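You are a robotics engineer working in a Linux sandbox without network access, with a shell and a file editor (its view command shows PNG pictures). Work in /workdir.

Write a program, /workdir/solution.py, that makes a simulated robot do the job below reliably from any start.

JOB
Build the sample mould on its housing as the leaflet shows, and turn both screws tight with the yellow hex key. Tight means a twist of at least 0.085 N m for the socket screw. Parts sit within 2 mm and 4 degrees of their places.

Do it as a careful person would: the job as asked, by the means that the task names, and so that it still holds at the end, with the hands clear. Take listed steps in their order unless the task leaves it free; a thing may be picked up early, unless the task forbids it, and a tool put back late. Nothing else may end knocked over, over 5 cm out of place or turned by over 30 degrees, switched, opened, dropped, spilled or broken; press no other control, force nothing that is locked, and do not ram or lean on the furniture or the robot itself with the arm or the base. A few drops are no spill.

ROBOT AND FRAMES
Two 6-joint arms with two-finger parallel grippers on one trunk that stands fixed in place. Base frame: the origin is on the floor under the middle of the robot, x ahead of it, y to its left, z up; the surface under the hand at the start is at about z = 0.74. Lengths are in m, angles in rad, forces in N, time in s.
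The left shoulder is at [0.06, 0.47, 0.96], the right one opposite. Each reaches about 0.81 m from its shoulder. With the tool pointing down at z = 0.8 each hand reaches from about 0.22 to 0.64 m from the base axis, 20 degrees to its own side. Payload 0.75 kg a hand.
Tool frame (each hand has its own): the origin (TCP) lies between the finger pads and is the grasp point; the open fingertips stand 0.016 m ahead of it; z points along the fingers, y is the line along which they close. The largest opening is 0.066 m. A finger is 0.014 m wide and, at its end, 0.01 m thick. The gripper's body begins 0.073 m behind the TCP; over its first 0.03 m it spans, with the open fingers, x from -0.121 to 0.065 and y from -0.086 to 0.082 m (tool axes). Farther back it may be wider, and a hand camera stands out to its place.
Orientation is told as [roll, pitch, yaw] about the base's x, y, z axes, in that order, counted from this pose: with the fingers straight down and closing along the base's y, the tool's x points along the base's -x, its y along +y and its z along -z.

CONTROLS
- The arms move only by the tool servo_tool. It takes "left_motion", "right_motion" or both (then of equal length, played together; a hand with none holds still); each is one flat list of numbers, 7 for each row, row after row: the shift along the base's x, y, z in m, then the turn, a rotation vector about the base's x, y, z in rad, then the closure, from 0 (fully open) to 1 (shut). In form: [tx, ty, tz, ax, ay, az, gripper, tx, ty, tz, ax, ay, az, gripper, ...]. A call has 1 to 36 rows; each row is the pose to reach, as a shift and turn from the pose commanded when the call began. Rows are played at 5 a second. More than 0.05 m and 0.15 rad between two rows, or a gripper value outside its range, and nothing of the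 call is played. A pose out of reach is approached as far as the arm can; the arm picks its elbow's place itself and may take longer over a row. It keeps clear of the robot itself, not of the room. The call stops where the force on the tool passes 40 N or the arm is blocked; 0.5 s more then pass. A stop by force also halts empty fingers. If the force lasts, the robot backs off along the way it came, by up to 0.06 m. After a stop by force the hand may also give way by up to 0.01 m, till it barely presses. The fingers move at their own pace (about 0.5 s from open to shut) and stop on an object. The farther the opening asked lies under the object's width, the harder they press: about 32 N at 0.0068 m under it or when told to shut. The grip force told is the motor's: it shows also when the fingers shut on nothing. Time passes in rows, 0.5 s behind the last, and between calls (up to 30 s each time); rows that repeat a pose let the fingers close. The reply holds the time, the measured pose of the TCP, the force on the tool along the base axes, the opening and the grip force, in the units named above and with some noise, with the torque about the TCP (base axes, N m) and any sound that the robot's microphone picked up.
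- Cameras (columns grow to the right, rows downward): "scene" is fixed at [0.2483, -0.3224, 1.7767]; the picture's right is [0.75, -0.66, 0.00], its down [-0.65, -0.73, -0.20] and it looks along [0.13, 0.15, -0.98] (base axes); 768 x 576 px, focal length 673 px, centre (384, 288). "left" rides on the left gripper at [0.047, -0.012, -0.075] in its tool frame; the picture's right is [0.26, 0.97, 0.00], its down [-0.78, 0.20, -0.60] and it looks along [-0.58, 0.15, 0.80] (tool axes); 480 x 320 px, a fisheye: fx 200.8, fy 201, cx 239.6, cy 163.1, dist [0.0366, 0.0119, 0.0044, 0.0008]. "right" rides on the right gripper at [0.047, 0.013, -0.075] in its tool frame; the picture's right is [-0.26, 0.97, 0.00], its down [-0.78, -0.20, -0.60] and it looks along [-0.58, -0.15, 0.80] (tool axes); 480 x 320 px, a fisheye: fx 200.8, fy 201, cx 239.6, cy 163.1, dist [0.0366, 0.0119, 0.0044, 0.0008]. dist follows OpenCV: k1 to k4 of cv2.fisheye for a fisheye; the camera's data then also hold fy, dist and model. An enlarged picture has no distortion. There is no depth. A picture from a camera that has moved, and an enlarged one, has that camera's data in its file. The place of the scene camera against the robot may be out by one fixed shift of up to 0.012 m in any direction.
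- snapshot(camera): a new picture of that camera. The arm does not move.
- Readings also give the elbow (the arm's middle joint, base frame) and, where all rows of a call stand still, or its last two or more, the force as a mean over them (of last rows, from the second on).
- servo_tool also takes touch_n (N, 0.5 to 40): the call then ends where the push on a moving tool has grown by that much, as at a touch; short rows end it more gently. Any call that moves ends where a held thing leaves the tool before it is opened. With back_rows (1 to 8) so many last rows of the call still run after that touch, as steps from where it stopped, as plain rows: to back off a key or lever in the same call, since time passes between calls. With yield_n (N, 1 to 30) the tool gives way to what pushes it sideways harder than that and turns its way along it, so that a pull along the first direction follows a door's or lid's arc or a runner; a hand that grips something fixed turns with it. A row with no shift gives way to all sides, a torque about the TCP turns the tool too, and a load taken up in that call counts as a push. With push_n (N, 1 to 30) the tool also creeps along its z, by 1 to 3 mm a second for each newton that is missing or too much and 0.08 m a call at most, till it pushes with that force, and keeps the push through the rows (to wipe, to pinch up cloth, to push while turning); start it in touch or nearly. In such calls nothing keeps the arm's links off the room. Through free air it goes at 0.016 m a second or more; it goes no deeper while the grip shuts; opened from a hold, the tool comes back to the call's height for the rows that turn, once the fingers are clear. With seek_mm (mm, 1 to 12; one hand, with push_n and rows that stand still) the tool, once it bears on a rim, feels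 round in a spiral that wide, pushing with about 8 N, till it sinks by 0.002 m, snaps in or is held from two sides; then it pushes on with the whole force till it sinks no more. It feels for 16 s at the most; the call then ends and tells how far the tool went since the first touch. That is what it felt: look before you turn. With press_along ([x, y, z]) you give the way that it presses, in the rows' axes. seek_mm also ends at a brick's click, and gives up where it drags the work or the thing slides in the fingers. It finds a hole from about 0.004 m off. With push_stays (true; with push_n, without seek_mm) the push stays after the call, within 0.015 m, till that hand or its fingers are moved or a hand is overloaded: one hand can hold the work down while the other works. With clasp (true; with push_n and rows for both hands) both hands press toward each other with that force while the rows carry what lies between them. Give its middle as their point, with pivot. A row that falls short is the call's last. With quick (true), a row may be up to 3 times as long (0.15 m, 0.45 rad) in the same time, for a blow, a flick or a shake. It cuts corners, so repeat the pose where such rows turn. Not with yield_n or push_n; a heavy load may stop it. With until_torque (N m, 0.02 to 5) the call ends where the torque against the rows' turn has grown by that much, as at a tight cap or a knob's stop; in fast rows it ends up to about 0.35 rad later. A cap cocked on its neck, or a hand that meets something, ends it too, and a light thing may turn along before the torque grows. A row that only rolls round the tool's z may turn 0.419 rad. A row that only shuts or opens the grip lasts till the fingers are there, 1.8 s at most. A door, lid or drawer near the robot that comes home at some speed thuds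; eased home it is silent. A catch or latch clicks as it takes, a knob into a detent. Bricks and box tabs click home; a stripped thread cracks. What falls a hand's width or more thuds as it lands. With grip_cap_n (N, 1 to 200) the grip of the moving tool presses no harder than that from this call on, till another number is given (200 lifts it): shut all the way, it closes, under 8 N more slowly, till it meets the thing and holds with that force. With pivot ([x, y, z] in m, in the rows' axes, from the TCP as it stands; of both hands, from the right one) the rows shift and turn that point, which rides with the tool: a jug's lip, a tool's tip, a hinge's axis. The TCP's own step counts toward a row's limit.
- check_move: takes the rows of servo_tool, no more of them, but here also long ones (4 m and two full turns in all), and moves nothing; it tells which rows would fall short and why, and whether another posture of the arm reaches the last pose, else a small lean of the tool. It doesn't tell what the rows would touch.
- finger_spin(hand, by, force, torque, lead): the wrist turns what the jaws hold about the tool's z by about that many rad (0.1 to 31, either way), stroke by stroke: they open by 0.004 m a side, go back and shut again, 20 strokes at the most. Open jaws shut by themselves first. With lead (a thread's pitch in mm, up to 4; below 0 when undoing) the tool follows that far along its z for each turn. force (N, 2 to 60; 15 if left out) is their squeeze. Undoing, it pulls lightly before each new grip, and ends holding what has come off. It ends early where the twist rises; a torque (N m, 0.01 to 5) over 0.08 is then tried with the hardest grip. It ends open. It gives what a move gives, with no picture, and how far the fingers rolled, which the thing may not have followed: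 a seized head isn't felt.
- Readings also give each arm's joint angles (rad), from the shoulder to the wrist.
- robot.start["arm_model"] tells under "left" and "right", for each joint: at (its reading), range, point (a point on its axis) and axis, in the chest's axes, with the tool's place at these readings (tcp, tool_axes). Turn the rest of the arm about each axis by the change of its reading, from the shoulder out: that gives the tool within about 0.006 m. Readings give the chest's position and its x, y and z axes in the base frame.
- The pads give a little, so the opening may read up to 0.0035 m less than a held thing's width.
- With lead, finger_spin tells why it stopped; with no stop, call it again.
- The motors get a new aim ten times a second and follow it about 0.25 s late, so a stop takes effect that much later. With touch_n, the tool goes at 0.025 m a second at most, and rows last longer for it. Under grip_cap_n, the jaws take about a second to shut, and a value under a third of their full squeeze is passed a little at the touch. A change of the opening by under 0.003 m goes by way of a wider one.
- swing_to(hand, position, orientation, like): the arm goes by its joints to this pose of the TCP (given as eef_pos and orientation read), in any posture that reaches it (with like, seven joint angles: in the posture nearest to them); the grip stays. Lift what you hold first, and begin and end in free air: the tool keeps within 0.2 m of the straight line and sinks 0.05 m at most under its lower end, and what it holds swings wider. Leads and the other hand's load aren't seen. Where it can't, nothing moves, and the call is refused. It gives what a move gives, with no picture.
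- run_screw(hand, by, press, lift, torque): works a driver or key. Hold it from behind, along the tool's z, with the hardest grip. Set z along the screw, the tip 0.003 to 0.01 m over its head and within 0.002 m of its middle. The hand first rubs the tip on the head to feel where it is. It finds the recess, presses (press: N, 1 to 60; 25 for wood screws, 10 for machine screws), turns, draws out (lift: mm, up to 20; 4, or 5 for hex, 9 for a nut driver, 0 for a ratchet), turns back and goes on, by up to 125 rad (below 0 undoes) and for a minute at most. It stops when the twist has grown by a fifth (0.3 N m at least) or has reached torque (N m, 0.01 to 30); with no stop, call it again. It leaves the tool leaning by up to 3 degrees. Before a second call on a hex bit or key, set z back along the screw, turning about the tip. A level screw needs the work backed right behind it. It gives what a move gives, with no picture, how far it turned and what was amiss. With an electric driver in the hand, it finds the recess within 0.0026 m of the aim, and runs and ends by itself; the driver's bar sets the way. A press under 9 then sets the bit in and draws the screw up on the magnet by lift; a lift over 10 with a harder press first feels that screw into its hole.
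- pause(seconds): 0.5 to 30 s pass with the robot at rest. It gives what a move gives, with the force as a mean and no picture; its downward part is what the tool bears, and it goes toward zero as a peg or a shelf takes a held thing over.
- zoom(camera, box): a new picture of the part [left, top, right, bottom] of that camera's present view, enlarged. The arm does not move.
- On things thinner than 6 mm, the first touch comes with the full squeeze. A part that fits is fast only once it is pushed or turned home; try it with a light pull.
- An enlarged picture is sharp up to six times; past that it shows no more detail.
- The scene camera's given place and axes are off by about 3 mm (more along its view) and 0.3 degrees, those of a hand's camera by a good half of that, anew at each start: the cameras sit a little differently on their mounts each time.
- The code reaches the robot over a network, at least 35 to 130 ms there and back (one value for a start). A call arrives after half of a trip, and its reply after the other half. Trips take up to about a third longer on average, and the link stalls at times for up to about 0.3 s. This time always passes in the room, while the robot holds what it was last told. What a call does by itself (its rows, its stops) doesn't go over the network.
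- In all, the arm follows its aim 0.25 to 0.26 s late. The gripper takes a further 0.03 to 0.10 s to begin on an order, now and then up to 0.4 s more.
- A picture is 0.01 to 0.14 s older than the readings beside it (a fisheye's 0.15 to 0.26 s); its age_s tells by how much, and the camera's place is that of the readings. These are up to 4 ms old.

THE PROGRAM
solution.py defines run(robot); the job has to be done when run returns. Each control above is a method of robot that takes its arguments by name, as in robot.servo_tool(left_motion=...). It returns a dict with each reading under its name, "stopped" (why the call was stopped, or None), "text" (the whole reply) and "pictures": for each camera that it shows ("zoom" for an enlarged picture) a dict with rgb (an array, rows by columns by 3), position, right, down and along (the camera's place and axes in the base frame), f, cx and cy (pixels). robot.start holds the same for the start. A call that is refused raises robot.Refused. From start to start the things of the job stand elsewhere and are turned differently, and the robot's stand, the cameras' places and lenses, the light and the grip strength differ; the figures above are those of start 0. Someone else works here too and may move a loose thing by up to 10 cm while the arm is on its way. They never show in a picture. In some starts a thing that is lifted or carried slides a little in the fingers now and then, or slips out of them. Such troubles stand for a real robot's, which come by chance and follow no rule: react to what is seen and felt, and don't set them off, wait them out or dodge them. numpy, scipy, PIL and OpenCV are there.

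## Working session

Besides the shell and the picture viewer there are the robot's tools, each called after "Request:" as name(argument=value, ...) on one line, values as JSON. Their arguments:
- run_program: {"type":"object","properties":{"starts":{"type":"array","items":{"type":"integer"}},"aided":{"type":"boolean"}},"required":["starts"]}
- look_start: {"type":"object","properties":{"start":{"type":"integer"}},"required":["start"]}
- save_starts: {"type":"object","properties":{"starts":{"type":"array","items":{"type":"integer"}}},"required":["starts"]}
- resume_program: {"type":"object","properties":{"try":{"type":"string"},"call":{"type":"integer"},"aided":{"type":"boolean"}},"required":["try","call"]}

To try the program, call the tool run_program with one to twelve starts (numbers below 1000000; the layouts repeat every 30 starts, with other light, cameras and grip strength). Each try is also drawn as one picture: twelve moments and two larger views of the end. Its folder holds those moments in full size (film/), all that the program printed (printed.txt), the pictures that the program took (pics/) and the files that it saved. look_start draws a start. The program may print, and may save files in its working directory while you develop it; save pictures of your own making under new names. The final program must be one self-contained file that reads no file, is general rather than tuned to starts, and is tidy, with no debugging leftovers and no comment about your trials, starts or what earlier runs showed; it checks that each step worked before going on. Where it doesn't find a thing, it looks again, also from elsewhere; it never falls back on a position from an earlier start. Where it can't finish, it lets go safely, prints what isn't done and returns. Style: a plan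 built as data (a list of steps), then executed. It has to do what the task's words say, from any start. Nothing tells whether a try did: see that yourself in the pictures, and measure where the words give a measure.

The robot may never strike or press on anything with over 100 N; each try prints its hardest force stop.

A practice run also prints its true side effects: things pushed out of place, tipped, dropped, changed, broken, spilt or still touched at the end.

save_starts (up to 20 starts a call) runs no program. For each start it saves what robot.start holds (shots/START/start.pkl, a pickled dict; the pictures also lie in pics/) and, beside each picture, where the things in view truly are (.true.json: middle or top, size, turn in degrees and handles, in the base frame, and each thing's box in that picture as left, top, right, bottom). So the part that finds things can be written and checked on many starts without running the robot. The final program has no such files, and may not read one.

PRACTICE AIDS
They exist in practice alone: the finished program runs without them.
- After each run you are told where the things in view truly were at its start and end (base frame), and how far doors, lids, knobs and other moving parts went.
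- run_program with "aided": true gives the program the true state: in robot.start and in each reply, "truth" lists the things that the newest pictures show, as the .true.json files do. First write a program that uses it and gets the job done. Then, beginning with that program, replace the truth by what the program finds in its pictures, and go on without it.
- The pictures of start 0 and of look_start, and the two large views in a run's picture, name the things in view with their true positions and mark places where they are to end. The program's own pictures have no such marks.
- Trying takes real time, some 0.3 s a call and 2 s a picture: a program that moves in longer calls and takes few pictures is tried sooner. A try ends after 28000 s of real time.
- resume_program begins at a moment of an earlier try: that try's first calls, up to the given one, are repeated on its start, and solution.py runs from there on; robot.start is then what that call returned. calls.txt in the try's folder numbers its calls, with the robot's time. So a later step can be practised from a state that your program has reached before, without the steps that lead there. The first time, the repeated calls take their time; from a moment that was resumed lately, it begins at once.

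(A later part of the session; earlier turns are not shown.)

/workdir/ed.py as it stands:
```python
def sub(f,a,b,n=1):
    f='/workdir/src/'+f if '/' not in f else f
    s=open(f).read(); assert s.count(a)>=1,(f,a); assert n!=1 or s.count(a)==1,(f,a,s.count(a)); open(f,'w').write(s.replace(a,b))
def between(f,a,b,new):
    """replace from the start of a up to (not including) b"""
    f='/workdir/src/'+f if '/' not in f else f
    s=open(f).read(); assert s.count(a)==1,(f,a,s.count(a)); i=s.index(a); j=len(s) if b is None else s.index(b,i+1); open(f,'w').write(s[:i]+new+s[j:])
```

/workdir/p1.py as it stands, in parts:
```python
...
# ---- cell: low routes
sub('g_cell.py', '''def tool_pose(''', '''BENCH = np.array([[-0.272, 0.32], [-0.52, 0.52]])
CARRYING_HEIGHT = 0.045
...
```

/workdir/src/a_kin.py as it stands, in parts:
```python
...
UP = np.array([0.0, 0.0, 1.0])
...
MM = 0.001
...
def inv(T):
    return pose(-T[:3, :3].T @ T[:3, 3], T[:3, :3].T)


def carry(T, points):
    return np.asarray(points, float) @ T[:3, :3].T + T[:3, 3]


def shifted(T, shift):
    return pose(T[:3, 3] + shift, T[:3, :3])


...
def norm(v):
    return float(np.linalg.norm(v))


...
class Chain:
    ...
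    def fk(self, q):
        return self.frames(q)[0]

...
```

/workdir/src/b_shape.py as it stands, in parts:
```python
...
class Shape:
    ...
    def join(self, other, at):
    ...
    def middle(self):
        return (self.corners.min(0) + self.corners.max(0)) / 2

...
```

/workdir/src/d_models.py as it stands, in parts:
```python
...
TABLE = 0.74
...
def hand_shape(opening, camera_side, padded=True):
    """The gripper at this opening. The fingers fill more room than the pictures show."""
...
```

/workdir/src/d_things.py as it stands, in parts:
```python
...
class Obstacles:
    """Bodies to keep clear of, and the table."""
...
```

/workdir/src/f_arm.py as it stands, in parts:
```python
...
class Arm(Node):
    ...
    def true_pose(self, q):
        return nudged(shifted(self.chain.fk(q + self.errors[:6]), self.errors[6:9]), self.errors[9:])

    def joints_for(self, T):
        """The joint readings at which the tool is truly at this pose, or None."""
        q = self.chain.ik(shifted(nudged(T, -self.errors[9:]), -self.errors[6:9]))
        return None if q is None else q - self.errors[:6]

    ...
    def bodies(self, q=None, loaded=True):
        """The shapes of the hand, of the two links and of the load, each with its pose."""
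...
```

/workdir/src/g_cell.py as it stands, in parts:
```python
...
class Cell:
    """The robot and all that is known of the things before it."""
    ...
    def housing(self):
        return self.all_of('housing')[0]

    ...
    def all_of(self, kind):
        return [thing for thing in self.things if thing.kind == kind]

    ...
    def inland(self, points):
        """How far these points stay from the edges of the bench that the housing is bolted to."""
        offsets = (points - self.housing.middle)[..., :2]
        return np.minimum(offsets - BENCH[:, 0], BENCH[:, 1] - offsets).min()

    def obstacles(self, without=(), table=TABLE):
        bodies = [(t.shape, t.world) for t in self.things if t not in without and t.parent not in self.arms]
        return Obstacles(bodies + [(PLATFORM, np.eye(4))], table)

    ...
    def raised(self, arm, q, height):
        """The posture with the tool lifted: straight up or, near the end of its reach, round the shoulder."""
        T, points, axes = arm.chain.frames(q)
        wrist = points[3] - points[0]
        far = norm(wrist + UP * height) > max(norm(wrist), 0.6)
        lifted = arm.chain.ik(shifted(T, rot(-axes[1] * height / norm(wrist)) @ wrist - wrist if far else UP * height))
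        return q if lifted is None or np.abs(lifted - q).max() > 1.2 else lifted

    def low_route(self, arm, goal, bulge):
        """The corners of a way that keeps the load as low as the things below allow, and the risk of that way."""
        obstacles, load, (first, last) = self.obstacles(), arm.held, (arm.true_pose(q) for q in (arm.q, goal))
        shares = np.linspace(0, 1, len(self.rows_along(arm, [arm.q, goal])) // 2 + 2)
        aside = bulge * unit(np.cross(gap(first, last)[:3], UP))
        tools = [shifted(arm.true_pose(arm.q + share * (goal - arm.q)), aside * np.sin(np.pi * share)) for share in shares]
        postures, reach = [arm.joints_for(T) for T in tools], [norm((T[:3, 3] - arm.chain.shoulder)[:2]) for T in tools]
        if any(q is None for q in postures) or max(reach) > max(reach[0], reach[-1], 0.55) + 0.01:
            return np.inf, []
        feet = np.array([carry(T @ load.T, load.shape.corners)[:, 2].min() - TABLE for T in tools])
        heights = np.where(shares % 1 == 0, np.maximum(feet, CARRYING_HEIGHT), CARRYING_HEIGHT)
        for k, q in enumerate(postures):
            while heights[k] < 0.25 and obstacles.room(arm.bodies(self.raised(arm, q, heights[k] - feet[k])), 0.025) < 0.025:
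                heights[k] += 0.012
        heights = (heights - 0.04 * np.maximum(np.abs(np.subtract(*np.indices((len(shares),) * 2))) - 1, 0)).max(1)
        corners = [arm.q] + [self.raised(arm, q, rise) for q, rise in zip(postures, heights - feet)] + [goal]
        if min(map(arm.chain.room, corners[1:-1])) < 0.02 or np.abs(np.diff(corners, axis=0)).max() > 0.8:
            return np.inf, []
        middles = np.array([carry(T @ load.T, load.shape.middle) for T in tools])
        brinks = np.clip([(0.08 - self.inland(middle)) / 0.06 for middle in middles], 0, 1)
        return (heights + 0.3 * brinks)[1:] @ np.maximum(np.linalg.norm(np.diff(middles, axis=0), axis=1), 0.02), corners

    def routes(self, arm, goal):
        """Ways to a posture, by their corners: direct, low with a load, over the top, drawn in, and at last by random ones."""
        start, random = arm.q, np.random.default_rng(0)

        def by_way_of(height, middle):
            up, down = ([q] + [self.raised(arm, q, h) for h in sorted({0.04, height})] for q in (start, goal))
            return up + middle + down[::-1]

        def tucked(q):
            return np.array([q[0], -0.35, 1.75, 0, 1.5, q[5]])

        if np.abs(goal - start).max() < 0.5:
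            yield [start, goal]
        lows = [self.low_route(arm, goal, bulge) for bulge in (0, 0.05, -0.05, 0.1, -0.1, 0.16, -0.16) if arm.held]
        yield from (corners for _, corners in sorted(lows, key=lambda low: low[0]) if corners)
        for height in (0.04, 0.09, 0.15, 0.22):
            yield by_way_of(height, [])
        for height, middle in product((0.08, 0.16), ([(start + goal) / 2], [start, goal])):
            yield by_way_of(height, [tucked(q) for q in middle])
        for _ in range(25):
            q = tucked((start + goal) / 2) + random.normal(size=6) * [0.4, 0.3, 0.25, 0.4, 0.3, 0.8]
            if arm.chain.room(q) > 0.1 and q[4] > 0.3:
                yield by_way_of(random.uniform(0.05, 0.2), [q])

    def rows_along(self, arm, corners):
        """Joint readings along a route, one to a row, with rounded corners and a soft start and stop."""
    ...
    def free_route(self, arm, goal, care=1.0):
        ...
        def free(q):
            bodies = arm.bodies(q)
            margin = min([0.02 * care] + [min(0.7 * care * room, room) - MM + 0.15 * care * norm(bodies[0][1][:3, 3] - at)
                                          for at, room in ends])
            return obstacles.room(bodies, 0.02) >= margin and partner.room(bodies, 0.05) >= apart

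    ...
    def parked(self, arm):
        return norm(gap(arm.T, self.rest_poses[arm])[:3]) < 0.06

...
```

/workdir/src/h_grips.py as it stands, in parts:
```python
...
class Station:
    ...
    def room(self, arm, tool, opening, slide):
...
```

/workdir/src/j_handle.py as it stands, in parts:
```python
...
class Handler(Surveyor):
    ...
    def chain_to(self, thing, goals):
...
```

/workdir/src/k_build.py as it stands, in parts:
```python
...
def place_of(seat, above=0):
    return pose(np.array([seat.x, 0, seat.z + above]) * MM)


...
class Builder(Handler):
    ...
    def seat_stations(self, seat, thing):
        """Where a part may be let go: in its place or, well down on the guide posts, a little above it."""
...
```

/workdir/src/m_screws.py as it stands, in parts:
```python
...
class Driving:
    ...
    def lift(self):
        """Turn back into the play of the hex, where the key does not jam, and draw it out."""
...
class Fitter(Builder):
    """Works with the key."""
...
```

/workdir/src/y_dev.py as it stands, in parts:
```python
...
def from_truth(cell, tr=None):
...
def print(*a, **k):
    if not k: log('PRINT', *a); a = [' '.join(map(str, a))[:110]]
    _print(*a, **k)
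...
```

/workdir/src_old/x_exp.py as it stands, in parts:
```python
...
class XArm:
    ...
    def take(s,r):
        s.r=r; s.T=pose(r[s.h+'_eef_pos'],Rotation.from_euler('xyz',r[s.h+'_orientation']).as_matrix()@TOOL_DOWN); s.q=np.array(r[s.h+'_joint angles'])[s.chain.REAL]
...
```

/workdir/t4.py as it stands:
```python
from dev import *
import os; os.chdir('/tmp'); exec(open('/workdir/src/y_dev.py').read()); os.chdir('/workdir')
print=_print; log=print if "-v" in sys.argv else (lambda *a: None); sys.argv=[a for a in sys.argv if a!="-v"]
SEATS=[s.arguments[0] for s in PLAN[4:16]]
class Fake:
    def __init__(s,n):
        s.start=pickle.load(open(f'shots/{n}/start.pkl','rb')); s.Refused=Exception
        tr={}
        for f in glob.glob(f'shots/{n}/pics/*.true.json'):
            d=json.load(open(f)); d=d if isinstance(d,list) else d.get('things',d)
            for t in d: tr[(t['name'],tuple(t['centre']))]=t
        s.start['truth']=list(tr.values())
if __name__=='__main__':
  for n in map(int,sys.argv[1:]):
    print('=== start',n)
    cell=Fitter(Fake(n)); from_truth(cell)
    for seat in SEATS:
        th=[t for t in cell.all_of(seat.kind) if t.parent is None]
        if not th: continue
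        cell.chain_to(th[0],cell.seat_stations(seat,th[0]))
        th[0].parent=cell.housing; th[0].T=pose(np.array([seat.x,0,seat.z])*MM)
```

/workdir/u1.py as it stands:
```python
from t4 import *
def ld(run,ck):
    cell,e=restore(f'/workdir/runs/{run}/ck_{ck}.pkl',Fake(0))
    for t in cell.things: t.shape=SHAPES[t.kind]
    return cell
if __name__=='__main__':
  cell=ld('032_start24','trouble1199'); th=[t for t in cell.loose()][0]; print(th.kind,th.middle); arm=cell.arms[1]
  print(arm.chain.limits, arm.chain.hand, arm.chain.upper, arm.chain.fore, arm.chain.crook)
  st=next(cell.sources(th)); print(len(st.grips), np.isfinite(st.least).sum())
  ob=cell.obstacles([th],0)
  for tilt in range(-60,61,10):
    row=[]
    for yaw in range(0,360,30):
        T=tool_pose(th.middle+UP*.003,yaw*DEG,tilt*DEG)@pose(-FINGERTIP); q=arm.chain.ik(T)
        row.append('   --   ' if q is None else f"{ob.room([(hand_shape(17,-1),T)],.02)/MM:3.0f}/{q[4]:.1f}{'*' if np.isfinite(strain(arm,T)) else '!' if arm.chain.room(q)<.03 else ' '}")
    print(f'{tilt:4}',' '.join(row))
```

```bash
cd /workdir; export OMP_NUM_THREADS=1; cat > u10.py <<'E'
from u1 import *
def setq(arm,T): arm.q=arm.joints_for(T); arm.T=arm.true_pose(arm.q)
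low=Cell.low_route
for n in map(int,sys.argv[1:]):
    cell=Fitter(Fake(n)); from_truth(cell); print('==',n,np.round(cell.housing.middle[:2],2))
    for seat in SEATS:
        th=[t for t in cell.all_of(seat.kind) if t.parent is None]
        if not th: continue
        th=th[0]; c=cell.chain_to(th,cell.seat_stations(seat,th)) or []
        for k,h in enumerate(c):
            for a in cell.arms: setq(a,cell.rest_poses[a])
            arm=h.arm; setq(arm,shifted(h.take.tool,h.take.station.slide+UP*min(h.take.station.lift,.04))); arm.shape=hand_shape(round(h.width/MM),arm.sign)
            th.parent=arm; th.T=inv(h.take.tool)@h.take.T; arm.held=th
            goal=arm.joints_for(shifted(h.give.tool,UP*(h.give.station.lift if k==len(c)-1 else .025))); out=[]
            for f in (lambda *a:(np.inf,[]),low):
                Cell.low_route=f; t0=time.process_time(); rows=cell.free_route(arm,goal) or cell.free_route(arm,goal,.55)
                if not rows: out.append('none'); continue
                P=[arm.true_pose(q)@th.T for q in rows]; z=np.array([carry(T,th.shape.corners)[:,2].min()-TABLE for T in P])/MM
                out.append(f"n{len(rows):2} mean {z.mean():3.0f} max {z.max():3.0f} inl {min(cell.inland(T[:3,3]) for T in P)/MM:3.0f} {time.process_time()-t0:.1f}s")
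            print(f'{seat.kind[:8]:8}',arm.side[0],' -> '.join(out)); arm.held=None; th.parent=None
        th.parent=cell.housing; th.T=place_of(seat)
E
python3 u10.py 1 6 > /tmp/a.txt & python3 u10.py 9 > /tmp/b.txt; wait; cat /tmp/a.txt /tmp/b.txt
```

```text
== 1 [ 0.5 -0.1]
ejector  l n48 mean  78 max 110 inl  87 0.3s -> n45 mean  51 max  81 inl  87 1.4s
ejector  r n10 mean 101 max 138 inl  87 0.1s -> n 9 mean  97 max 127 inl  91 0.6s
pin      r n32 mean 217 max 320 inl   5 0.5s -> n32 mean 217 max 320 inl   5 1.0s
pin      r n44 mean 320 max 529 inl -10 0.6s -> n44 mean 320 max 529 inl -10 1.7s
retainer l n22 mean  87 max 109 inl  87 0.1s -> n19 mean  52 max  66 inl  87 0.7s
retainer r n11 mean 101 max 141 inl  87 0.1s -> n 9 mean  95 max 126 inl  92 0.6s
spring   r n12 mean 110 max 146 inl  58 0.1s -> n11 mean  88 max 125 inl  62 0.4s
spring   r n12 mean 109 max 145 inl 167 0.1s -> n11 mean  91 max 126 inl 169 0.4s
core pla l n13 mean 110 max 148 inl 223 0.1s -> n12 mean  98 max 130 inl 224 0.6s
insert   r n29 mean 126 max 182 inl 154 0.2s -> n25 mean  85 max 129 inl 154 1.6s
cavity p r n32 mean 178 max 256 inl 192 0.2s -> n25 mean  91 max 130 inl 193 1.5s
bush     l n13 mean  60 max  75 inl 177 0.1s -> n12 mean  41 max  45 inl 177 0.4s
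bush     r n12 mean 138 max 193 inl 177 0.1s -> n 9 mean 113 max 141 inl 177 0.4s
screw    r n13 mean 141 max 201 inl 269 0.1s -> n10 mean 119 max 151 inl 270 1.0s
screw    r n13 mean 110 max 152 inl  32 0.1s -> n12 mean 101 max 148 inl  39 0.8s
== 6 [ 0.55 -0.1 ]
ejector  l n45 mean  39 max  63 inl 172 0.3s -> n45 mean  44 max  57 inl 172 1.3s
ejector  r n12 mean 131 max 190 inl 172 0.1s -> n 9 mean 103 max 129 inl 172 0.4s
pin      r n30 mean 204 max 321 inl -78 0.4s -> n30 mean 204 max 321 inl -78 1.0s
pin      r n14 mean 103 max 134 inl 102 1.0s -> n13 mean  77 max 123 inl 105 1.5s
retainer l n24 mean  88 max 109 inl 162 0.1s -> n20 mean  45 max  57 inl 163 0.4s
retainer r n12 mean 131 max 190 inl 172 0.1s -> n 9 mean 103 max 129 inl 172 0.5s
spring   r n48 mean  97 max 151 inl 132 0.2s -> n46 mean  68 max 130 inl 127 1.2s
spring   l n45 mean  54 max  76 inl 172 0.2s -> n44 mean  44 max  45 inl 172 0.7s
spring   r n48 mean 149 max 201 inl 172 0.2s -> n44 mean  65 max 130 inl 147 1.4s
core pla l n20 mean  92 max 119 inl 123 0.2s -> n15 mean  41 max  45 inl 126 0.4s
core pla r n12 mean 136 max 191 inl 172 0.2s -> n 9 mean 106 max 130 inl 172 0.5s
insert   r n32 mean  64 max  72 inl 172 0.2s -> n31 mean  43 max  45 inl 172 1.3s
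insert   r n30 mean 104 max 178 inl 164 0.2s -> n28 mean  76 max 129 inl 147 1.3s
cavity p r n43 mean 224 max 306 inl  -7 0.4s -> n43 mean 224 max 306 inl  -7 1.8s
bush     r n10 mean 110 max 144 inl 113 0.1s -> n 9 mean 110 max 142 inl 116 0.6s
screw    r n12 mean 141 max 199 inl 260 0.1s -> n10 mean 120 max 153 inl 259 0.5s
screw    r n29 mean 145 max 206 inl 226 0.2s -> n26 mean  98 max 153 inl 226 1.3s
== 9 [ 0.45 -0.2 ]
ejector  l n26 mean  97 max 114 inl  82 0.2s -> n22 mean  47 max  57 inl  83 1.8s
ejector  r n14 mean 136 max 194 inl 182 0.2s -> n11 mean 103 max 130 inl 183 0.4s
pin      r n27 mean 115 max 133 inl 102 1.9s -> n25 mean  77 max 129 inl 102 3.3s
pin      r n20 mean 110 max 133 inl 102 0.1s -> n18 mean  75 max 127 inl 104 0.8s
retainer l n17 mean  55 max  63 inl 171 0.1s -> n16 mean  43 max  55 inl 172 0.4s
retainer r n33 mean 146 max 201 inl 182 0.2s -> n29 mean  78 max 130 inl 140 1.4s
spring   r n16 mean 108 max 147 inl 137 0.1s -> n14 mean  80 max 125 inl 147 0.7s
spring   r n21 mean 114 max 152 inl 218 0.1s -> n20 mean  75 max 130 inl 171 1.3s
core pla r n18 mean 134 max 191 inl 260 0.2s -> n15 mean 106 max 129 inl 259 1.2s
insert   r n25 mean 145 max 190 inl 219 0.3s -> n21 mean 106 max 129 inl 221 1.8s
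cavity p r n27 mean 153 max 202 inl 251 0.2s -> n23 mean  99 max 130 inl 254 1.5s
bush     r n18 mean 146 max 198 inl 133 0.2s -> n14 mean 120 max 141 inl 137 1.3s
screw    r n17 mean 120 max 162 inl  51 0.1s -> n16 mean  99 max 153 inl  54 1.1s
screw    r n17 mean 114 max 158 inl 139 0.1s -> n16 mean  98 max 150 inl 140 0.9s
```

```bash
cd /workdir; export OMP_NUM_THREADS=1; cat > u11.py <<'E'
from u1 import *
def setq(arm,T): arm.q=arm.joints_for(T); arm.T=arm.true_pose(arm.q)
for n,idx in ((1,1),(1,2),(6,1),(6,8)):
    cell=Fitter(Fake(n)); from_truth(cell)
    for i,seat in enumerate(SEATS[:idx+1]):
        th=[t for t in cell.all_of(seat.kind) if t.parent is None][0]
        if i==idx:
            h=cell.chain_to(th,cell.seat_stations(seat,th))[-1]
            for a in cell.arms: setq(a,cell.rest_poses[a])
            arm=h.arm; setq(arm,shifted(h.take.tool,h.take.station.slide+UP*min(h.take.station.lift,.04))); arm.shape=hand_shape(round(h.width/MM),arm.sign)
            th.parent=arm; th.T=inv(h.take.tool)@h.take.T; arm.held=th
            goal=arm.joints_for(shifted(h.give.tool,UP*h.give.station.lift)); print(n,seat.kind,np.round(arm.q,2),np.round(goal,2)); ob=cell.obstacles()
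            for b in (0,.05,-.05,.1,-.1):
                c,corners=cell.low_route(arm,goal,b)
                print('  ',b,round(c,3),[round(ob.room(arm.bodies(q),.03)/MM) for q in cell.rows_along(arm,corners)] if corners else '')
        th.parent=cell.housing; th.T=place_of(seat)
print(arm.chain.limits)
E
python3 u11.py
```

```text
1 pin [1.05 0.83 1.09 0.35 0.8  2.43] [0.57 0.75 1.24 0.56 0.93 1.85]
   0 0.025 [25, 22, 29, 30, 30, 30, 30, 29, 19, 9, 10, 8, 6]
   0.05 0.029 [29, 27, 22, 30, 30, 30, 30, 30, 30, 30, 18, 12, 10, 8, 6]
   -0.05 inf 
   0.1 0.033 [29, 26, 23, 30, 30, 30, 30, 30, 30, 30, 30, 24, 14, 10, 8, 6]
   -0.1 inf 
1 pin [ 0.88  0.77  1.44  1.19  0.73 -1.81] [ 0.91  0.68  1.65 -1.34  0.67  1.97]
   0 0.025 [25, 30, 30, 30, 30, 30, 30, 30, 30, 30, 24, 21, 30, 30, 30, 30, 30, 30, 27, 25, 20, 14, 8, 5, 5]
   0.05 0.028 [25, 30, 30, 30, 30, 30, 30, 30, 30, 30, 30, 28, 29, 25, 30, 30, 30, 30, 30, 23, 20, 13, 8, 5, 5]
   -0.05 0.026 [26, 30, 30, 30, 30, 30, 30, 30, 30, 30, 30, 30, 28, 29, 30, 30, 30, 30, 29, 26, 21, 15, 8, 5, 5]
   0.1 0.046 [25, 30, 28, 30, 30, 30, 30, 30, 30, 30, 30, 30, 30, 30, 30, 30, 30, 30, 30, 25, 20, 12, 8, 5, 5]
   -0.1 inf 
6 pin [ 1.22  0.83  1.24 -1.04  0.61  1.45] [ 0.86  0.77  1.37 -1.13  0.7   1.67]
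   0 0.025 [19, 22, 30, 30, 30, 30, 30, 29, 19, 10, 11, 6, 5]
   0.05 0.028 [28, 26, 22, 30, 30, 30, 30, 30, 30, 30, 18, 13, 11, 6, 5]
   -0.05 inf 
   0.1 0.033 [28, 25, 23, 30, 30, 30, 30, 30, 30, 30, 30, 24, 14, 12, 6, 5]
   -0.1 inf 
6 cavity plate [-0.56  0.25  2.54  2.04  0.47  0.5 ] [0.44 0.8  1.08 0.73 1.06 1.71]
   0 inf 
   0.05 inf 
   -0.05 inf 
   0.1 inf 
   -0.1 inf 
[[-3.0543  3.0543]
 [-1.8151  1.2217]
 [ 0.0349  3.1067]
 [-3.0543  3.0543]
 [-1.8326  2.1991]
 [-3.0543  3.0543]]
```

```bash
cd /workdir; export OMP_NUM_THREADS=1; python3 - <<'E'
from ed import *
sub('g_cell.py', '''            margin = min([0.02 * care] + [min(0.7 * care * room, room) - MM + 0.15 * care * norm(bodies[0][1][:3, 3] - at)
                                          for at, room in ends])
''', '''            margin = min([0.02 * care] + [min(0.7 * care * room, room) - MM
                                          + care * norm((bodies[0][1][:3, 3] - at) * [0.15, 0.15, 0.04]) for at, room in ends])
''')
E
sed -e 's/((1,1),(1,2),(6,1),(6,8))/((6,8),)/' u11.py > u12.py; cat >> u12.py <<'E'
arm.held=th; th.parent=arm; th.T=inv(h.take.tool)@h.take.T
for s in np.linspace(0,1,12):
    q=arm.q+s*(goal-arm.q); T=arm.true_pose(q); f=carry(T@th.T,th.shape.corners)[:,2].min()-TABLE; r=cell.raised(arm,q,.045-f)
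    print(np.round(T[:3,3],2),round(norm((T[:3,3]-arm.chain.shoulder)[:2]),2),round(f,3),np.round(T[:3,2],2),np.round(r,2),round(ob.room(arm.bodies(r),.05),3))
E
python3 u12.py | tail -12
```

```text
[ 0.39 -0.58  0.8 ] 0.34 0.036 [ 0.64  0.08 -0.77] [-0.56  0.21  2.54  1.97  0.46  0.57] 0.019
[ 0.44 -0.56  0.81] 0.39 0.044 [ 0.68  0.18 -0.71] [-0.47  0.29  2.41  1.92  0.52  0.61] 0.015
[ 0.48 -0.52  0.83] 0.42 0.054 [ 0.68  0.3  -0.67] [-0.38  0.37  2.28  1.84  0.59  0.67] -0.005
[ 0.52 -0.48  0.84] 0.46 0.063 [ 0.66  0.42 -0.63] [-0.29  0.45  2.14  1.75  0.64  0.74] -0.009
[ 0.55 -0.44  0.85] 0.49 0.072 [ 0.6   0.53 -0.6 ] [-0.2   0.52  2.01  1.65  0.69  0.82] -0.007
[ 0.57 -0.39  0.86] 0.51 0.081 [ 0.52  0.62 -0.59] [-0.1   0.59  1.88  1.54  0.73  0.92] -0.02
[ 0.58 -0.34  0.87] 0.53 0.089 [ 0.42  0.68 -0.59] [-0.01  0.65  1.75  1.43  0.77  1.02] -0.009
[ 0.58 -0.29  0.87] 0.55 0.095 [ 0.32  0.72 -0.61] [0.08 0.7  1.62 1.3  0.81 1.12] 0.006
[ 0.58 -0.24  0.88] 0.57 0.101 [ 0.22  0.74 -0.64] [0.17 0.76 1.49 1.18 0.84 1.24] 0.001
[ 0.57 -0.19  0.88] 0.58 0.107 [ 0.13  0.73 -0.67] [0.26 0.81 1.36 1.05 0.88 1.35] -0.01
[ 0.56 -0.15  0.88] 0.6 0.112 [ 0.05  0.69 -0.72] [0.35 0.86 1.24 0.93 0.91 1.47] -0.01
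[ 0.55 -0.11  0.88] 0.61 0.118 [ 0.    0.64 -0.77] [0.44 0.91 1.12 0.8  0.94 1.58] -0.01
```

```bash
cd /workdir; export OMP_NUM_THREADS=1; python3 - <<'E'
from ed import *
sub('g_cell.py', "    def low_route(self, arm, goal, bulge):", '''    def hoisted(self, arm, q, height):
        """The posture with the tool lifted by the shoulder alone."""
        return q - np.eye(6)[1] * height / max(norm((arm.chain.fk(q)[:3, 3] - arm.chain.shoulder)[:2]), 0.2)

    def low_route(self, arm, goal, bulge, lift):''')
sub('g_cell.py', "arm.bodies(self.raised(arm, q, heights[k] - feet[k]))", "arm.bodies(lift(arm, q, heights[k] - feet[k]))")
sub('g_cell.py', "[self.raised(arm, q, rise) for q, rise in zip(postures, heights - feet)]", "[lift(arm, q, rise) for q, rise in zip(postures, heights - feet)]")
between('g_cell.py', "        lows = [self.low_route(", "        for height in (0.04, 0.09", '''        for lift in (self.raised, self.hoisted) if arm.held else ():
            lows = [self.low_route(arm, goal, bulge, lift) for bulge in (0, 0.05, -0.05, 0.1, -0.1, 0.16, -0.16)]
            yield from (corners for _, corners in sorted(lows, key=lambda low: low[0]) if corners)
''')
E
sed -i 's/print(f.{seat.kind\[:8\]:8}.,arm.side\[0\],. -> ..join(out))/(rows is None or z.max()>160 or "-a" in ARGV or min(cell.inland(T[:3,3]) for T in P)<.04) and print(f"{seat.kind[:8]:8}",arm.side[0]," -> ".join(out))/' u10.py;  python3 u10.py 1 6 0 2 4 5 > /tmp/a.txt & python3 u10.py 7 8 10 14 15 17 > /tmp/b.txt; wait; cat /tmp/a.txt /tmp/b.txt
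```

```text
== 1 [ 0.5 -0.1]
screw    r n13 mean 110 max 152 inl  32 0.1s -> n12 mean 101 max 148 inl  39 0.9s
== 6 [ 0.55 -0.1 ]
cavity p r n23 mean 160 max 207 inl  43 0.2s -> n21 mean 102 max 129 inl  29 2.6s
== 0 [ 0.55 -0.15]
screw    r n23 mean 143 max 204 inl  17 0.2s -> n20 mean 103 max 153 inl  17 1.7s
== 2 [0.45 0.1 ]
screw    l n20 mean 111 max 158 inl  32 0.1s -> n20 mean 103 max 150 inl  32 0.9s
== 4 [ 0.5  -0.05]
== 5 [ 0.5 -0.1]
spring   r n17 mean 110 max 149 inl  27 0.1s -> n16 mean  83 max 130 inl  32 0.6s
insert   r n12 mean  98 max 133 inl  33 0.1s -> n12 mean  91 max 129 inl  39 0.5s
== 7 [ 0.5  -0.25]
== 8 [ 0.45 -0.2 ]
== 10 [ 0.45 -0.2 ]
== 14 [ 0.6 -0.1]
spring   l n35 mean  51 max  74 inl  18 0.1s -> n34 mean  44 max  45 inl  21 0.6s
== 15 [ 0.5  -0.15]
== 17 [ 0.55 -0.2 ]
```

```bash
cd /workdir; cat lg.py; for s in 21 22; do grep -E "PRINT|#####" runs/032_start$s/log.txt | cut -c1-120 | awk '{printf "%s | ", $0} END {print ""}' | sed 's/##### //g; s/cpu=[0-9]*//g'; done; python3 lg.py 032_start22 1130 1175 -n | cut -c1-220 | tail -12; python3 lg.py 032_start21 1630 1643 | cut -c1-260 | tail -12
```

```text
import sys,re
# compact log view: lg.py run [from_call [to_call]] [-l] 
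a=[x for x in sys.argv[1:] if not x.startswith('-')]; full='-l' in sys.argv; nofit='-n' in sys.argv
lo=int(a[1]) if len(a)>1 else 0; hi=int(a[2]) if len(a)>2 else 1e9
buf=[]
def flush():
    if buf: print('   lower',' '.join(buf)); buf.clear()
for l in open(f'/workdir/runs/{a[0]}/log.txt'):
    m=re.match(r'\[(\d+) ',l)
    if m and not lo<=int(m.group(1))<=hi: continue
    if ' lower ' in l and not full:
        v=[float(x) for x in re.findall(r'-?\d+\.?\d*',l.split('lower')[1])]
        buf.append(f'{v[0]:.1f}({(v[1]**2+v[2]**2)**.5:.1f})'); continue
    if ' fit ' in l:
        if nofit: continue
        if not full:
            l=re.sub(r"\['(\d+)_.*?\]",r'',l); h,_,t=l.partition('|'); l=h[:75]+'|'+t
    flush(); print(re.sub(r' +',' ',l.rstrip())[:230])
flush()
[0 0s] survey the table  | [19 13s] get to know the left arm  | [29 67s] get to know the right arm  | [40 96s] find every part  | [40 96s] mount the ejector plate  | [151 214s] stand the first ejector pin  | [221 307s] stand the second ejector pin  | [304 403s] mount the retainer plate  | [404 519s] mount the first return spring  | [480 612s] mount the second return spring  | [560 704s] mount the core plate  | [638 786s] set the core insert in  | [699 863s] mount the cavity plate  | [741 920s] PRINT Trouble mount the cavity plate the cavity plate has left the right hand | [779 995s] set the sprue bush in  | [787 1010s] PRINT Trouble set the sprue bush in the bush is not where it was | [815 1064s] PRINT Trouble set the sprue bush in the bush is not where it was | [912 1206s] set the first screw in  | [973 1276s] set the second screw in  | [1031 1350s] tighten the first screw  | [1177 1582s] PRINT Trouble tighten the first screw the key has slid in the fingers | [1401 1901s] tighten the second screw  | [1642 2232s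] PRINT Trouble tighten the second screw the key is not seen where it should be | [1795 2433s] put the key back  | [1833 2472s] take the hands away  | [1835 2484s] PRINT The mould is built and both screws are tight. | 
[0 0s] survey the table  | [19 12s] get to know the left arm  | [29 65s] get to know the right arm  | [40 92s] find every part  | [61 159s] mount the ejector plate  | [174 302s] stand the first ejector pin  | [232 388s] stand the second ejector pin  | [291 471s] mount the retainer plate  | [538 836s] PRINT Trouble mount the retainer plate the left hand cannot reach that far | [565 861s] PRINT Trouble mount the retainer plate the left hand cannot reach that far | [591 886s] PRINT Trouble mount the retainer plate the left hand cannot reach that far | [618 913s] PRINT Trouble mount the retainer plate the left hand cannot reach that far | [760 1102s] PRINT Trouble mount the retainer plate the retainer plate has left the left hand | [990 1371s] mount the first return spring  | [1060 1462s] mount the second return spring  | [1124 1532s] mount the core plate  | [1164 1582s] PRINT Trouble mount the core plate the right hand has no free path | [1251 1708s] set the core insert in  | [1311 1778s] mount the cavity plate  | [1375 1861s] set the sprue bush in  | [1433 1919s] set the first screw in  | [1488 1978s] set the second screw in  | [1548 2056s] tighten the first screw  | [1678 2313s] PRINT Trouble tighten the first screw the key has slid in the fingers | [1790 2440s] tighten the second screw  | [1918 2725s] put the key back  | [1974 2778s] take the hands away  | [1976 2792s] PRINT The mould is built and both screws are tight. | 
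[1139 1554s] grip left 41.0 -> 49.8 [-0.53 0.78 -0.12 0.33 0.18 0.08]
[1157 1576s] grip left 64.0 -> 63.9 [-0.1 -0.09 0.19 0.1 -0.12 -0.11]
[1163 1581s] chain core plate cpu=0.0 right G[-2.0, 0.0, 22.0] [0.36, -0.0] dir[0.34, -0.0, -0.94] op64 -> [0.4, -0.2] dir[0.0, -0.34, -0.94] op57
[1164 1582s] PRINT Trouble mount the core plate the right hand has no free path
[1164 1582s] CHECKPOINT trouble1164 1164
[1633 2221s] turned tip [-1.25 0.68 -2.66] yaw -469.6 lean [ 0.4 -0.3] lag [ -5.2 1.2 10.1 4.4 -6.1 -11.5] w [ -9.8 -19. -1.3 0.23 -0.09 0.22] width 0.0149 left 0
[1635 2224s] lifted tip [ 0.09 -0.29 11.35] yaw -465.6 lean [ 0. -0.1] lag [ 1.8 54.8 -4.7 4. 11.5 -8.2] w [ 8. 15. -1. -0.24 -0.02 -0.11] width 0.0149 left 0
[1638 2224s] fit Q=0.85 cpu=0.2 key:0.85/135 | key[0.6, -0.6, -0.0, -0.3, -0.3, -0.1]
[1638 2224s] fit Q=0.86 cpu=0.2 key:0.86/135 | key[0.6, -0.6, -0.0, -0.3, -0.4, -0.1]
[1638 2224s] fit Q=0.79 cpu=1.5 housing:0.69/146 retaine:0.82/66 ejector:0| key[0.6, -0.6, -0.0, -0.3, -0.4, -0.1] right[-0.9, 0.5, -0.1, 0.2, -0.0, 0.4] screw[-0.2, -0.0, 0.4, -0.0, -0.6, -0.0]
[1638 2224s] free 0.0 tip [ 0.15 -1.75 11.89] yaw -465.6 lean [0.3 0.2] lag [-0.5 25.3 10.8 4.6 -2.6 0.1] w [ -6.3 -10.9 -5.5 0.28 -0.11 0.18] width 0.0149 left 148
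[1642 2232s] fit Q=0.83 cpu=0.2 key:0.83/141 | key[4.5, 1.3, -2.0, 0.7, -2.7, 0.1]
[1642 2232s] fit Q=0.84 cpu=0.2 key:0.84/142 | key[4.6, 1.4, -2.1, 0.7, -2.7, 0.1]
[1642 2232s] fit Q=0.74 cpu=1.5 housing:0.70/216 retaine:0.82/66 ejector:0| key[2.7, 0.2, -1.2, 0.1, -1.7, -0.3] right[0.3, -0.8, 0.4, 0.0, -0.1, 0.1]
[1642 2232s] PRINT Trouble tighten the second screw the key is not seen where it should be
[1642 2232s] CHECKPOINT trouble1642 1642
```

```bash
cd /workdir; python3 lg.py 032_start22 291 990 -n | grep -v "CHECKPOINT\|  room" | cut -c1-200 | head -70
```

```text
[291 471s] seated pin [ 0.45 -0.45 0.88 0.18 -0.17 0. ]
[291 471s] ##### mount the retainer plate cpu=154
[291 471s] chain retainer plate cpu=1.7 right G[-24.0, 0.0, 19.0] [0.33, 0.04] dir[0.17, -0.04, -0.98] op64 -> [0.4, -0.2] dir[0.0, 0.17, -0.98] op57
[298 490s] reconsider retainer plate [(246, np.float64(0.93), 0), (246, np.float64(0.93), 0), (250, np.float64(0.93), 180)]
[298 490s] chain retainer plate cpu=0.0 none
[298 490s] right retainer plate [ 0. 0. -1.] cpu=1.1 left G[28.0, -0.0, -9.0] [0.33, 0.04] dir[-0.17, 0.04, -0.98] op64 -> [0.45, 0.25] dir[-0.0, -0.98, -0.17] op64 (np.float64(21.5), 'roll', 0, 'to',
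[304 511s] reconsider retainer plate [(196, np.float64(0.93), 180), (196, np.float64(0.93), 180), (194, np.float64(0.93), 0)]
[319 525s] grip left 41.0 -> 49.6 [-0.19 -0.09 0.01 -0. 0. 0. ]
[338 549s] grip left 64.0 -> 63.8 [ 0.7 0.2 -0.16 -0.06 0.02 -0.11]
[344 553s] reconsider retainer plate [(130, np.float64(0.92), 90), (130, np.float64(0.92), 90), (120, np.float64(0.92), 90)]
[344 553s] chain retainer plate cpu=1.6 left G[-7.0, 0.0, 20.0] [0.45, 0.25] dir[0.0, 0.64, -0.77] op64 -> [0.32, 0.1] dir[-0.0, -0.77, -0.64] op64 ; right G[-4.0, 0.0, 20.0] [0.32, 0.1] dir[0.0, 0.5,
[350 567s] reconsider retainer plate [(221, np.float64(0.93), 90), (221, np.float64(0.93), 90), (223, np.float64(0.93), 90)]
[361 578s] grip left 41.0 -> 49.0 [-1. 0.5 -1.2 0.23 0.39 0.11]
[381 603s] grip left 64.0 -> 63.8 [ 0.5 -0.97 0.38 -0.11 -0.37 0.1 ]
[386 606s] chain retainer plate cpu=0.5 right G[-4.0, 0.0, 20.0] [0.31, 0.1] dir[0.0, 0.5, -0.87] op64 -> [0.4, -0.2] dir[0.0, -0.5, -0.87] op57
[392 626s] reconsider retainer plate [(257, np.float64(0.96), 0), (257, np.float64(0.96), 0), (263, np.float64(0.96), 180)]
[392 626s] chain retainer plate cpu=0.0 none
[392 626s] right retainer plate [ 0. -0. -1.] cpu=1.2 left G[6.0, 0.0, -9.0] [0.32, 0.1] dir[-0.0, 0.34, -0.94] op64 -> [0.49, 0.25] dir[0.81, 0.47, -0.34] op64 (np.float64(14.6), 'roll', 0, 'to', arr
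[398 647s] reconsider retainer plate [(226, np.float64(0.97), 180), (227, np.float64(0.97), 180), (223, np.float64(0.97), 0)]
[409 658s] grip left 41.0 -> 49.9 [ 0.19 0.41 -0.01 0.06 -0.11 -0.04]
[426 678s] grip left 64.0 -> 63.7 [ 0.2 -0.31 0.1 0.03 0.02 0.05]
[432 683s] reconsider retainer plate [(151, np.float64(0.93), 90), (151, np.float64(0.93), 90), (144, np.float64(0.93), 90)]
[432 683s] chain retainer plate cpu=2.0 left G[-31.0, -0.0, 20.0] [0.49, 0.25] dir[-0.56, -0.32, -0.77] op64 -> [0.32, 0.1] dir[-0.0, -0.77, -0.64] op64 ; right G[-4.0, 0.0, 20.0] [0.32, 0.1] dir[0.0,
[437 695s] reconsider retainer plate [(190, np.float64(0.92), 90), (191, np.float64(0.92), 90), (191, np.float64(0.92), 90)]
[457 714s] grip left 41.0 -> 49.3 [-0.6 -0. 0.7 0.02 0.14 0.04]
[476 738s] grip left 64.0 -> 64.4 [ 0.11 -0.3 0.19 -0.11 -0.01 0. ]
[481 742s] chain retainer plate cpu=0.6 right G[-4.0, 0.0, 20.0] [0.31, 0.1] dir[0.0, 0.5, -0.87] op64 -> [0.4, -0.2] dir[0.0, -0.5, -0.87] op57
[487 762s] reconsider retainer plate [(255, np.float64(0.96), 0), (255, np.float64(0.96), 0), (260, np.float64(0.96), 180)]
[487 762s] chain retainer plate cpu=0.0 none
[487 762s] right retainer plate [ 0. -0. -1.] cpu=1.5 left G[6.0, 0.0, -9.0] [0.32, 0.1] dir[-0.0, 0.34, -0.94] op64 -> [0.49, 0.25] dir[0.81, 0.47, -0.34] op64 (np.float64(14.5), 'roll', 0, 'to', arr
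[493 783s] reconsider retainer plate [(226, np.float64(0.97), 180), (226, np.float64(0.97), 180), (223, np.float64(0.97), 0)]
[506 795s] grip left 41.0 -> 49.4 [-0.1 -0.1 0.6 0.06 0.11 0.04]
[524 817s] grip left 64.0 -> 64.0 [ 0.91 -0.62 -0.1 0.11 0.12 0.08]
[530 821s] reconsider retainer plate [(151, np.float64(0.93), 90), (151, np.float64(0.93), 90), (144, np.float64(0.93), 90)]
[530 821s] chain retainer plate cpu=2.1 left G[-7.0, 0.0, 20.0] [0.49, 0.25] dir[-0.56, -0.32, -0.77] op64 -> [0.32, 0.1] dir[-0.0, -0.77, -0.64] op64 ; right G[-4.0, 0.0, 20.0] [0.32, 0.1] dir[0.0, 0
[538 836s] reconsider retainer plate [(205, np.float64(0.93), 90), (205, np.float64(0.93), 90), (209, np.float64(0.93), 90)]
[538 836s] PRINT Trouble mount the retainer plate the left hand cannot reach that far
[558 845s] chain retainer plate cpu=2.5 left G[6.0, 0.0, 19.0] [0.5, 0.25] dir[0.81, 0.47, -0.34] op64 -> [0.32, 0.1] dir[0.0, 0.34, -0.94] op64 ; right G[-4.0, 0.0, 20.0] [0.32, 0.1] dir[0.0, 0.5, -0
[565 861s] reconsider retainer plate [(146, np.float64(0.93), 90), (146, np.float64(0.93), 90), (150, np.float64(0.92), 90)]
[565 861s] PRINT Trouble mount the retainer plate the left hand cannot reach that far
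[585 870s] chain retainer plate cpu=2.2 left G[-7.0, -0.0, 20.0] [0.49, 0.25] dir[-0.56, -0.32, -0.77] op64 -> [0.32, 0.1] dir[-0.0, -0.77, -0.64] op64 ; right G[-4.0, 0.0, 20.0] [0.32, 0.1] dir[0.0, 
[591 886s] reconsider retainer plate [(209, np.float64(0.93), 90), (209, np.float64(0.93), 90), (213, np.float64(0.93), 90)]
[591 886s] PRINT Trouble mount the retainer plate the left hand cannot reach that far
[612 896s] chain retainer plate cpu=2.3 left G[-7.0, 0.0, 20.0] [0.5, 0.25] dir[0.56, 0.32, -0.76] op64 -> [0.32, 0.1] dir[-0.0, -0.77, -0.64] op64 ; right G[-4.0, 0.0, 20.0] [0.32, 0.1] dir[0.0, 0.5,
[618 913s] reconsider retainer plate [(206, np.float64(0.94), 90), (207, np.float64(0.94), 90), (211, np.float64(0.94), 90)]
[618 913s] PRINT Trouble mount the retainer plate the left hand cannot reach that far
[638 925s] chain retainer plate cpu=2.4 left G[-31.0, -0.0, 20.0] [0.49, 0.25] dir[-0.55, -0.32, -0.77] op64 -> [0.32, 0.1] dir[-0.0, -0.77, -0.64] op64 ; right G[-4.0, 0.0, 20.0] [0.32, 0.1] dir[0.0,
[642 939s] reconsider retainer plate [(184, np.float64(0.91), 90), (185, np.float64(0.91), 90), (185, np.float64(0.91), 90)]
[660 956s] grip left 41.0 -> 49.5 [-0.21 0.2 0.6 0.05 0.09 -0.02]
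[679 981s] grip left 64.0 -> 63.5 [-0.19 0. -0.22 -0.11 0.17 0.11]
[684 984s] chain retainer plate cpu=0.7 right G[-4.0, 0.0, 20.0] [0.32, 0.1] dir[-0.0, 0.5, -0.87] op64 -> [0.4, -0.2] dir[0.0, -0.5, -0.87] op57
[690 1005s] reconsider retainer plate [(255, np.float64(0.96), 0), (255, np.float64(0.96), 0), (260, np.float64(0.96), 180)]
[690 1005s] chain retainer plate cpu=0.0 none
[690 1005s] right retainer plate [ 0. -0. -1.] cpu=1.1 left G[6.0, 0.0, -9.0] [0.32, 0.1] dir[-0.0, 0.34, -0.94] op64 -> [0.49, 0.25] dir[-0.0, -0.94, -0.34] op64 (np.float64(14.6), 'roll', 0, 'to', a
[696 1026s] reconsider retainer plate [(225, np.float64(0.97), 180), (226, np.float64(0.97), 180), (222, np.float64(0.97), 0)]
[711 1040s] grip left 41.0 -> 49.6 [-0.21 0.7 0.3 0.12 0.16 0.06]
[728 1061s] grip left 64.0 -> 63.3 [ 0.29 -0. 0.01 0.11 -0.14 -0.02]
[734 1065s] reconsider retainer plate [(155, np.float64(0.94), 90), (155, np.float64(0.94), 90), (148, np.float64(0.94), 90)]
[734 1065s] chain retainer plate cpu=2.2 left G[-7.0, 0.0, 20.0] [0.5, 0.25] dir[-0.0, 0.64, -0.77] op64 -> [0.32, 0.1] dir[-0.0, -0.77, -0.64] op64 ; right G[-4.0, 0.0, 20.0] [0.32, 0.1] dir[0.0, 0.5
[741 1080s] reconsider retainer plate [(223, np.float64(0.93), 90), (222, np.float64(0.93), 90), (224, np.float64(0.93), 90)]
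[753 1092s] grip left 41.0 -> 49.2 [ 0.1 -0.31 -0.09 -0.11 -0.05 -0.04]
[760 1102s] STOPPED servo_tool stopped in row 21 (left hand): the held thing left the tool; the commanded pose is now the measured one
[760 1102s] PRINT Trouble mount the retainer plate the retainer plate has left the left hand
[762 1104s] grip left 48.5 -> 48.3 [ 0.3 -0.61 0.51 -0.05 0.05 -0.1 ]
[780 1111s] seek retainer plate False [1.17 1.17 1.16] (array([0.287, 0.085, 0.74 ]), 80, 0)
[780 1111s] chain retainer plate cpu=0.7 right G[0.0, 0.0, 19.0] [0.29, 0.08] dir[0.03, 0.17, -0.98] op64 -> [0.4, -0.2] dir[0.0, 0.17, -0.98] op57
[786 1132s] reconsider retainer plate [(238, np.float64(0.94), 0), (238, np.float64(0.94), 0), (242, np.float64(0.94), 180)]
[786 1132s] chain retainer plate cpu=0.0 none
[786 1132s] right retainer plate [-0. -0. -1.] cpu=1.6 left G[9.0, 0.0, -8.0] [0.29, 0.08] dir[-0.11, -0.63, -0.77] op64 -> [0.45, 0.25] dir[0.66, 0.38, -0.64] op64 (np.float64(14.8), 'roll', 0, 'to',
[792 1153s] reconsider retainer plate [(226, np.float64(0.96), 180), (226, np.float64(0.96), 180), (223, np.float64(0.96), 0)]
```

```bash
cd /workdir; export OMP_NUM_THREADS=1; cat > u13.py <<'E'
from u1 import *
def ld2(run,ck):
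    cell=ld(run,ck)
    for t in cell.things: t.__dict__.setdefault('examined',False)
    cell.__dict__.setdefault('fruitless',Counter()); cell.__dict__.setdefault('key_yaws',[])
    return cell
if __name__=='__main__':
  for ck in ('trouble538','trouble565'):
    cell=ld2('032_start22',ck); arm,T=cell.errand; th=cell.all_of('retainer plate')[0]
    print(np.round(arm.q,2),np.round(arm.T[:3,3],3),np.round(T[:3,3],3))
    for h in (0,-.02,-.04,-.056): print(h,arm.joints_for(shifted(T,UP*h)))
    print(th.world)
  cell=ld2('032_start22','trouble1164'); arm,T=cell.errand; ob=cell.obstacles(); g=arm.joints_for(T)
  print(arm.side,np.round(arm.q,2),np.round(g,2),ob.room(arm.bodies(),.05),ob.room(arm.bodies(g),.05),np.round(arm.other.T[:3,3],2),np.round(arm.T[:3,3],2),cell.parked(arm.other))
  o=arm.other; print(Obstacles(o.bodies(),0).room(arm.bodies(g),.1),Obstacles(o.bodies(),0).room(arm.bodies(),.1),ob.room(o.bodies(),.05), [cell.free_route(o,o.joints_for(cell.rest_poses[o]),c) is not None for c in (1,.55,.25)])
E
python3 u13.py
```

```text
[0.27 1.08 0.64 0.48 1.93 0.84] [0.509 0.256 0.854] [0.509 0.256 0.853]
0 [0.2729 1.0811 0.6372 0.4845 1.9306 0.8337]
-0.02 [0.2729 1.1058 0.6554 0.4775 1.8928 0.8119]
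-0.04 [0.2729 1.1358 0.6634 0.4721 1.8594 0.7931]
-0.056 [0.2729 1.1632 0.6628 0.4687 1.8358 0.78  ]
[[ 0.0068  0.5055 -0.8628  0.5018]
 [-0.0021 -0.8628 -0.5055  0.251 ]
 [-1.      0.0053 -0.0048  0.7909]
 [ 0.      0.      0.      1.    ]]
[ 0.89  0.69  1.78 -1.49  1.21  2.42] [0.485 0.241 0.851] [0.486 0.242 0.852]
0 [ 0.8853  0.6923  1.7742 -1.4924  1.2154  2.4154]
-0.02 [ 0.8853  0.744   1.7633 -1.5082  1.2118  2.459 ]
-0.04 [ 0.8853  0.7972  1.7481 -1.5231  1.2089  2.4997]
-0.056 [ 0.8853  0.8408  1.7327 -1.5342  1.2071  2.53  ]
[[ 0.0001 -0.4966  0.868   0.4922]
 [-0.0011  0.868   0.4966  0.2457]
 [-1.     -0.001  -0.0005  0.7908]
 [ 0.      0.      0.      1.    ]]
right [0.67 0.36 1.68 0.17 0.97 2.13] [ 1.1   0.8   1.27 -0.37  0.95  1.27] 0.028880857559678855 0.01756588981165179 [ 0.35 -0.    0.81] [ 0.4  -0.16  0.89] False
-0.03945354111821575 0.059075817355715946 0.023328683756185506 [False, False, False]
```

```bash
cd /workdir; ls runs/032_start21 | grep -v ck_ | head -20; ls runs/032_start21/pics | wc -l; ls runs/032_start21/pics | sed 's/^[0-9]*_//' | sort | uniq -c; head -5 runs/032_start21/calls.txt; awk '{print $2,$3}' runs/032_start21/calls.txt | awk '{print $1}' | sort | uniq -c | sort -rn | head; grep -o -E "servo_tool|swing_to|zoom|snapshot" runs/032_start21/calls.txt | sort | uniq -c; du -sh runs; df -h /workdir | tail -1
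```

```text
calls.txt
film
film.png
log.txt
ov
pics
printed.txt
rec.pkl
solution.py
812
      1 left.json
      1 left.png
      1 right.json
      1 right.png
      8 scene.json
      8 scene.png
    396 zoom.json
    396 zoom.png
1 5.9 s servo_tool
2 12.9 s servo_tool
3 13.0 s snapshot
4 13.2 s zoom
5 13.4 s zoom
      2 905.2
      2 873.0
      2 751.2
      2 577.5
      2 552.0
      2 425.9
      2 245.2
      2 2155.1
      2 2132.2
      2 2044.2
    251 servo_tool
      7 snapshot
   1181 swing_to
    396 zoom
5.5G	runs
/dev/vda        252G  7.0G   75G   9% /
```

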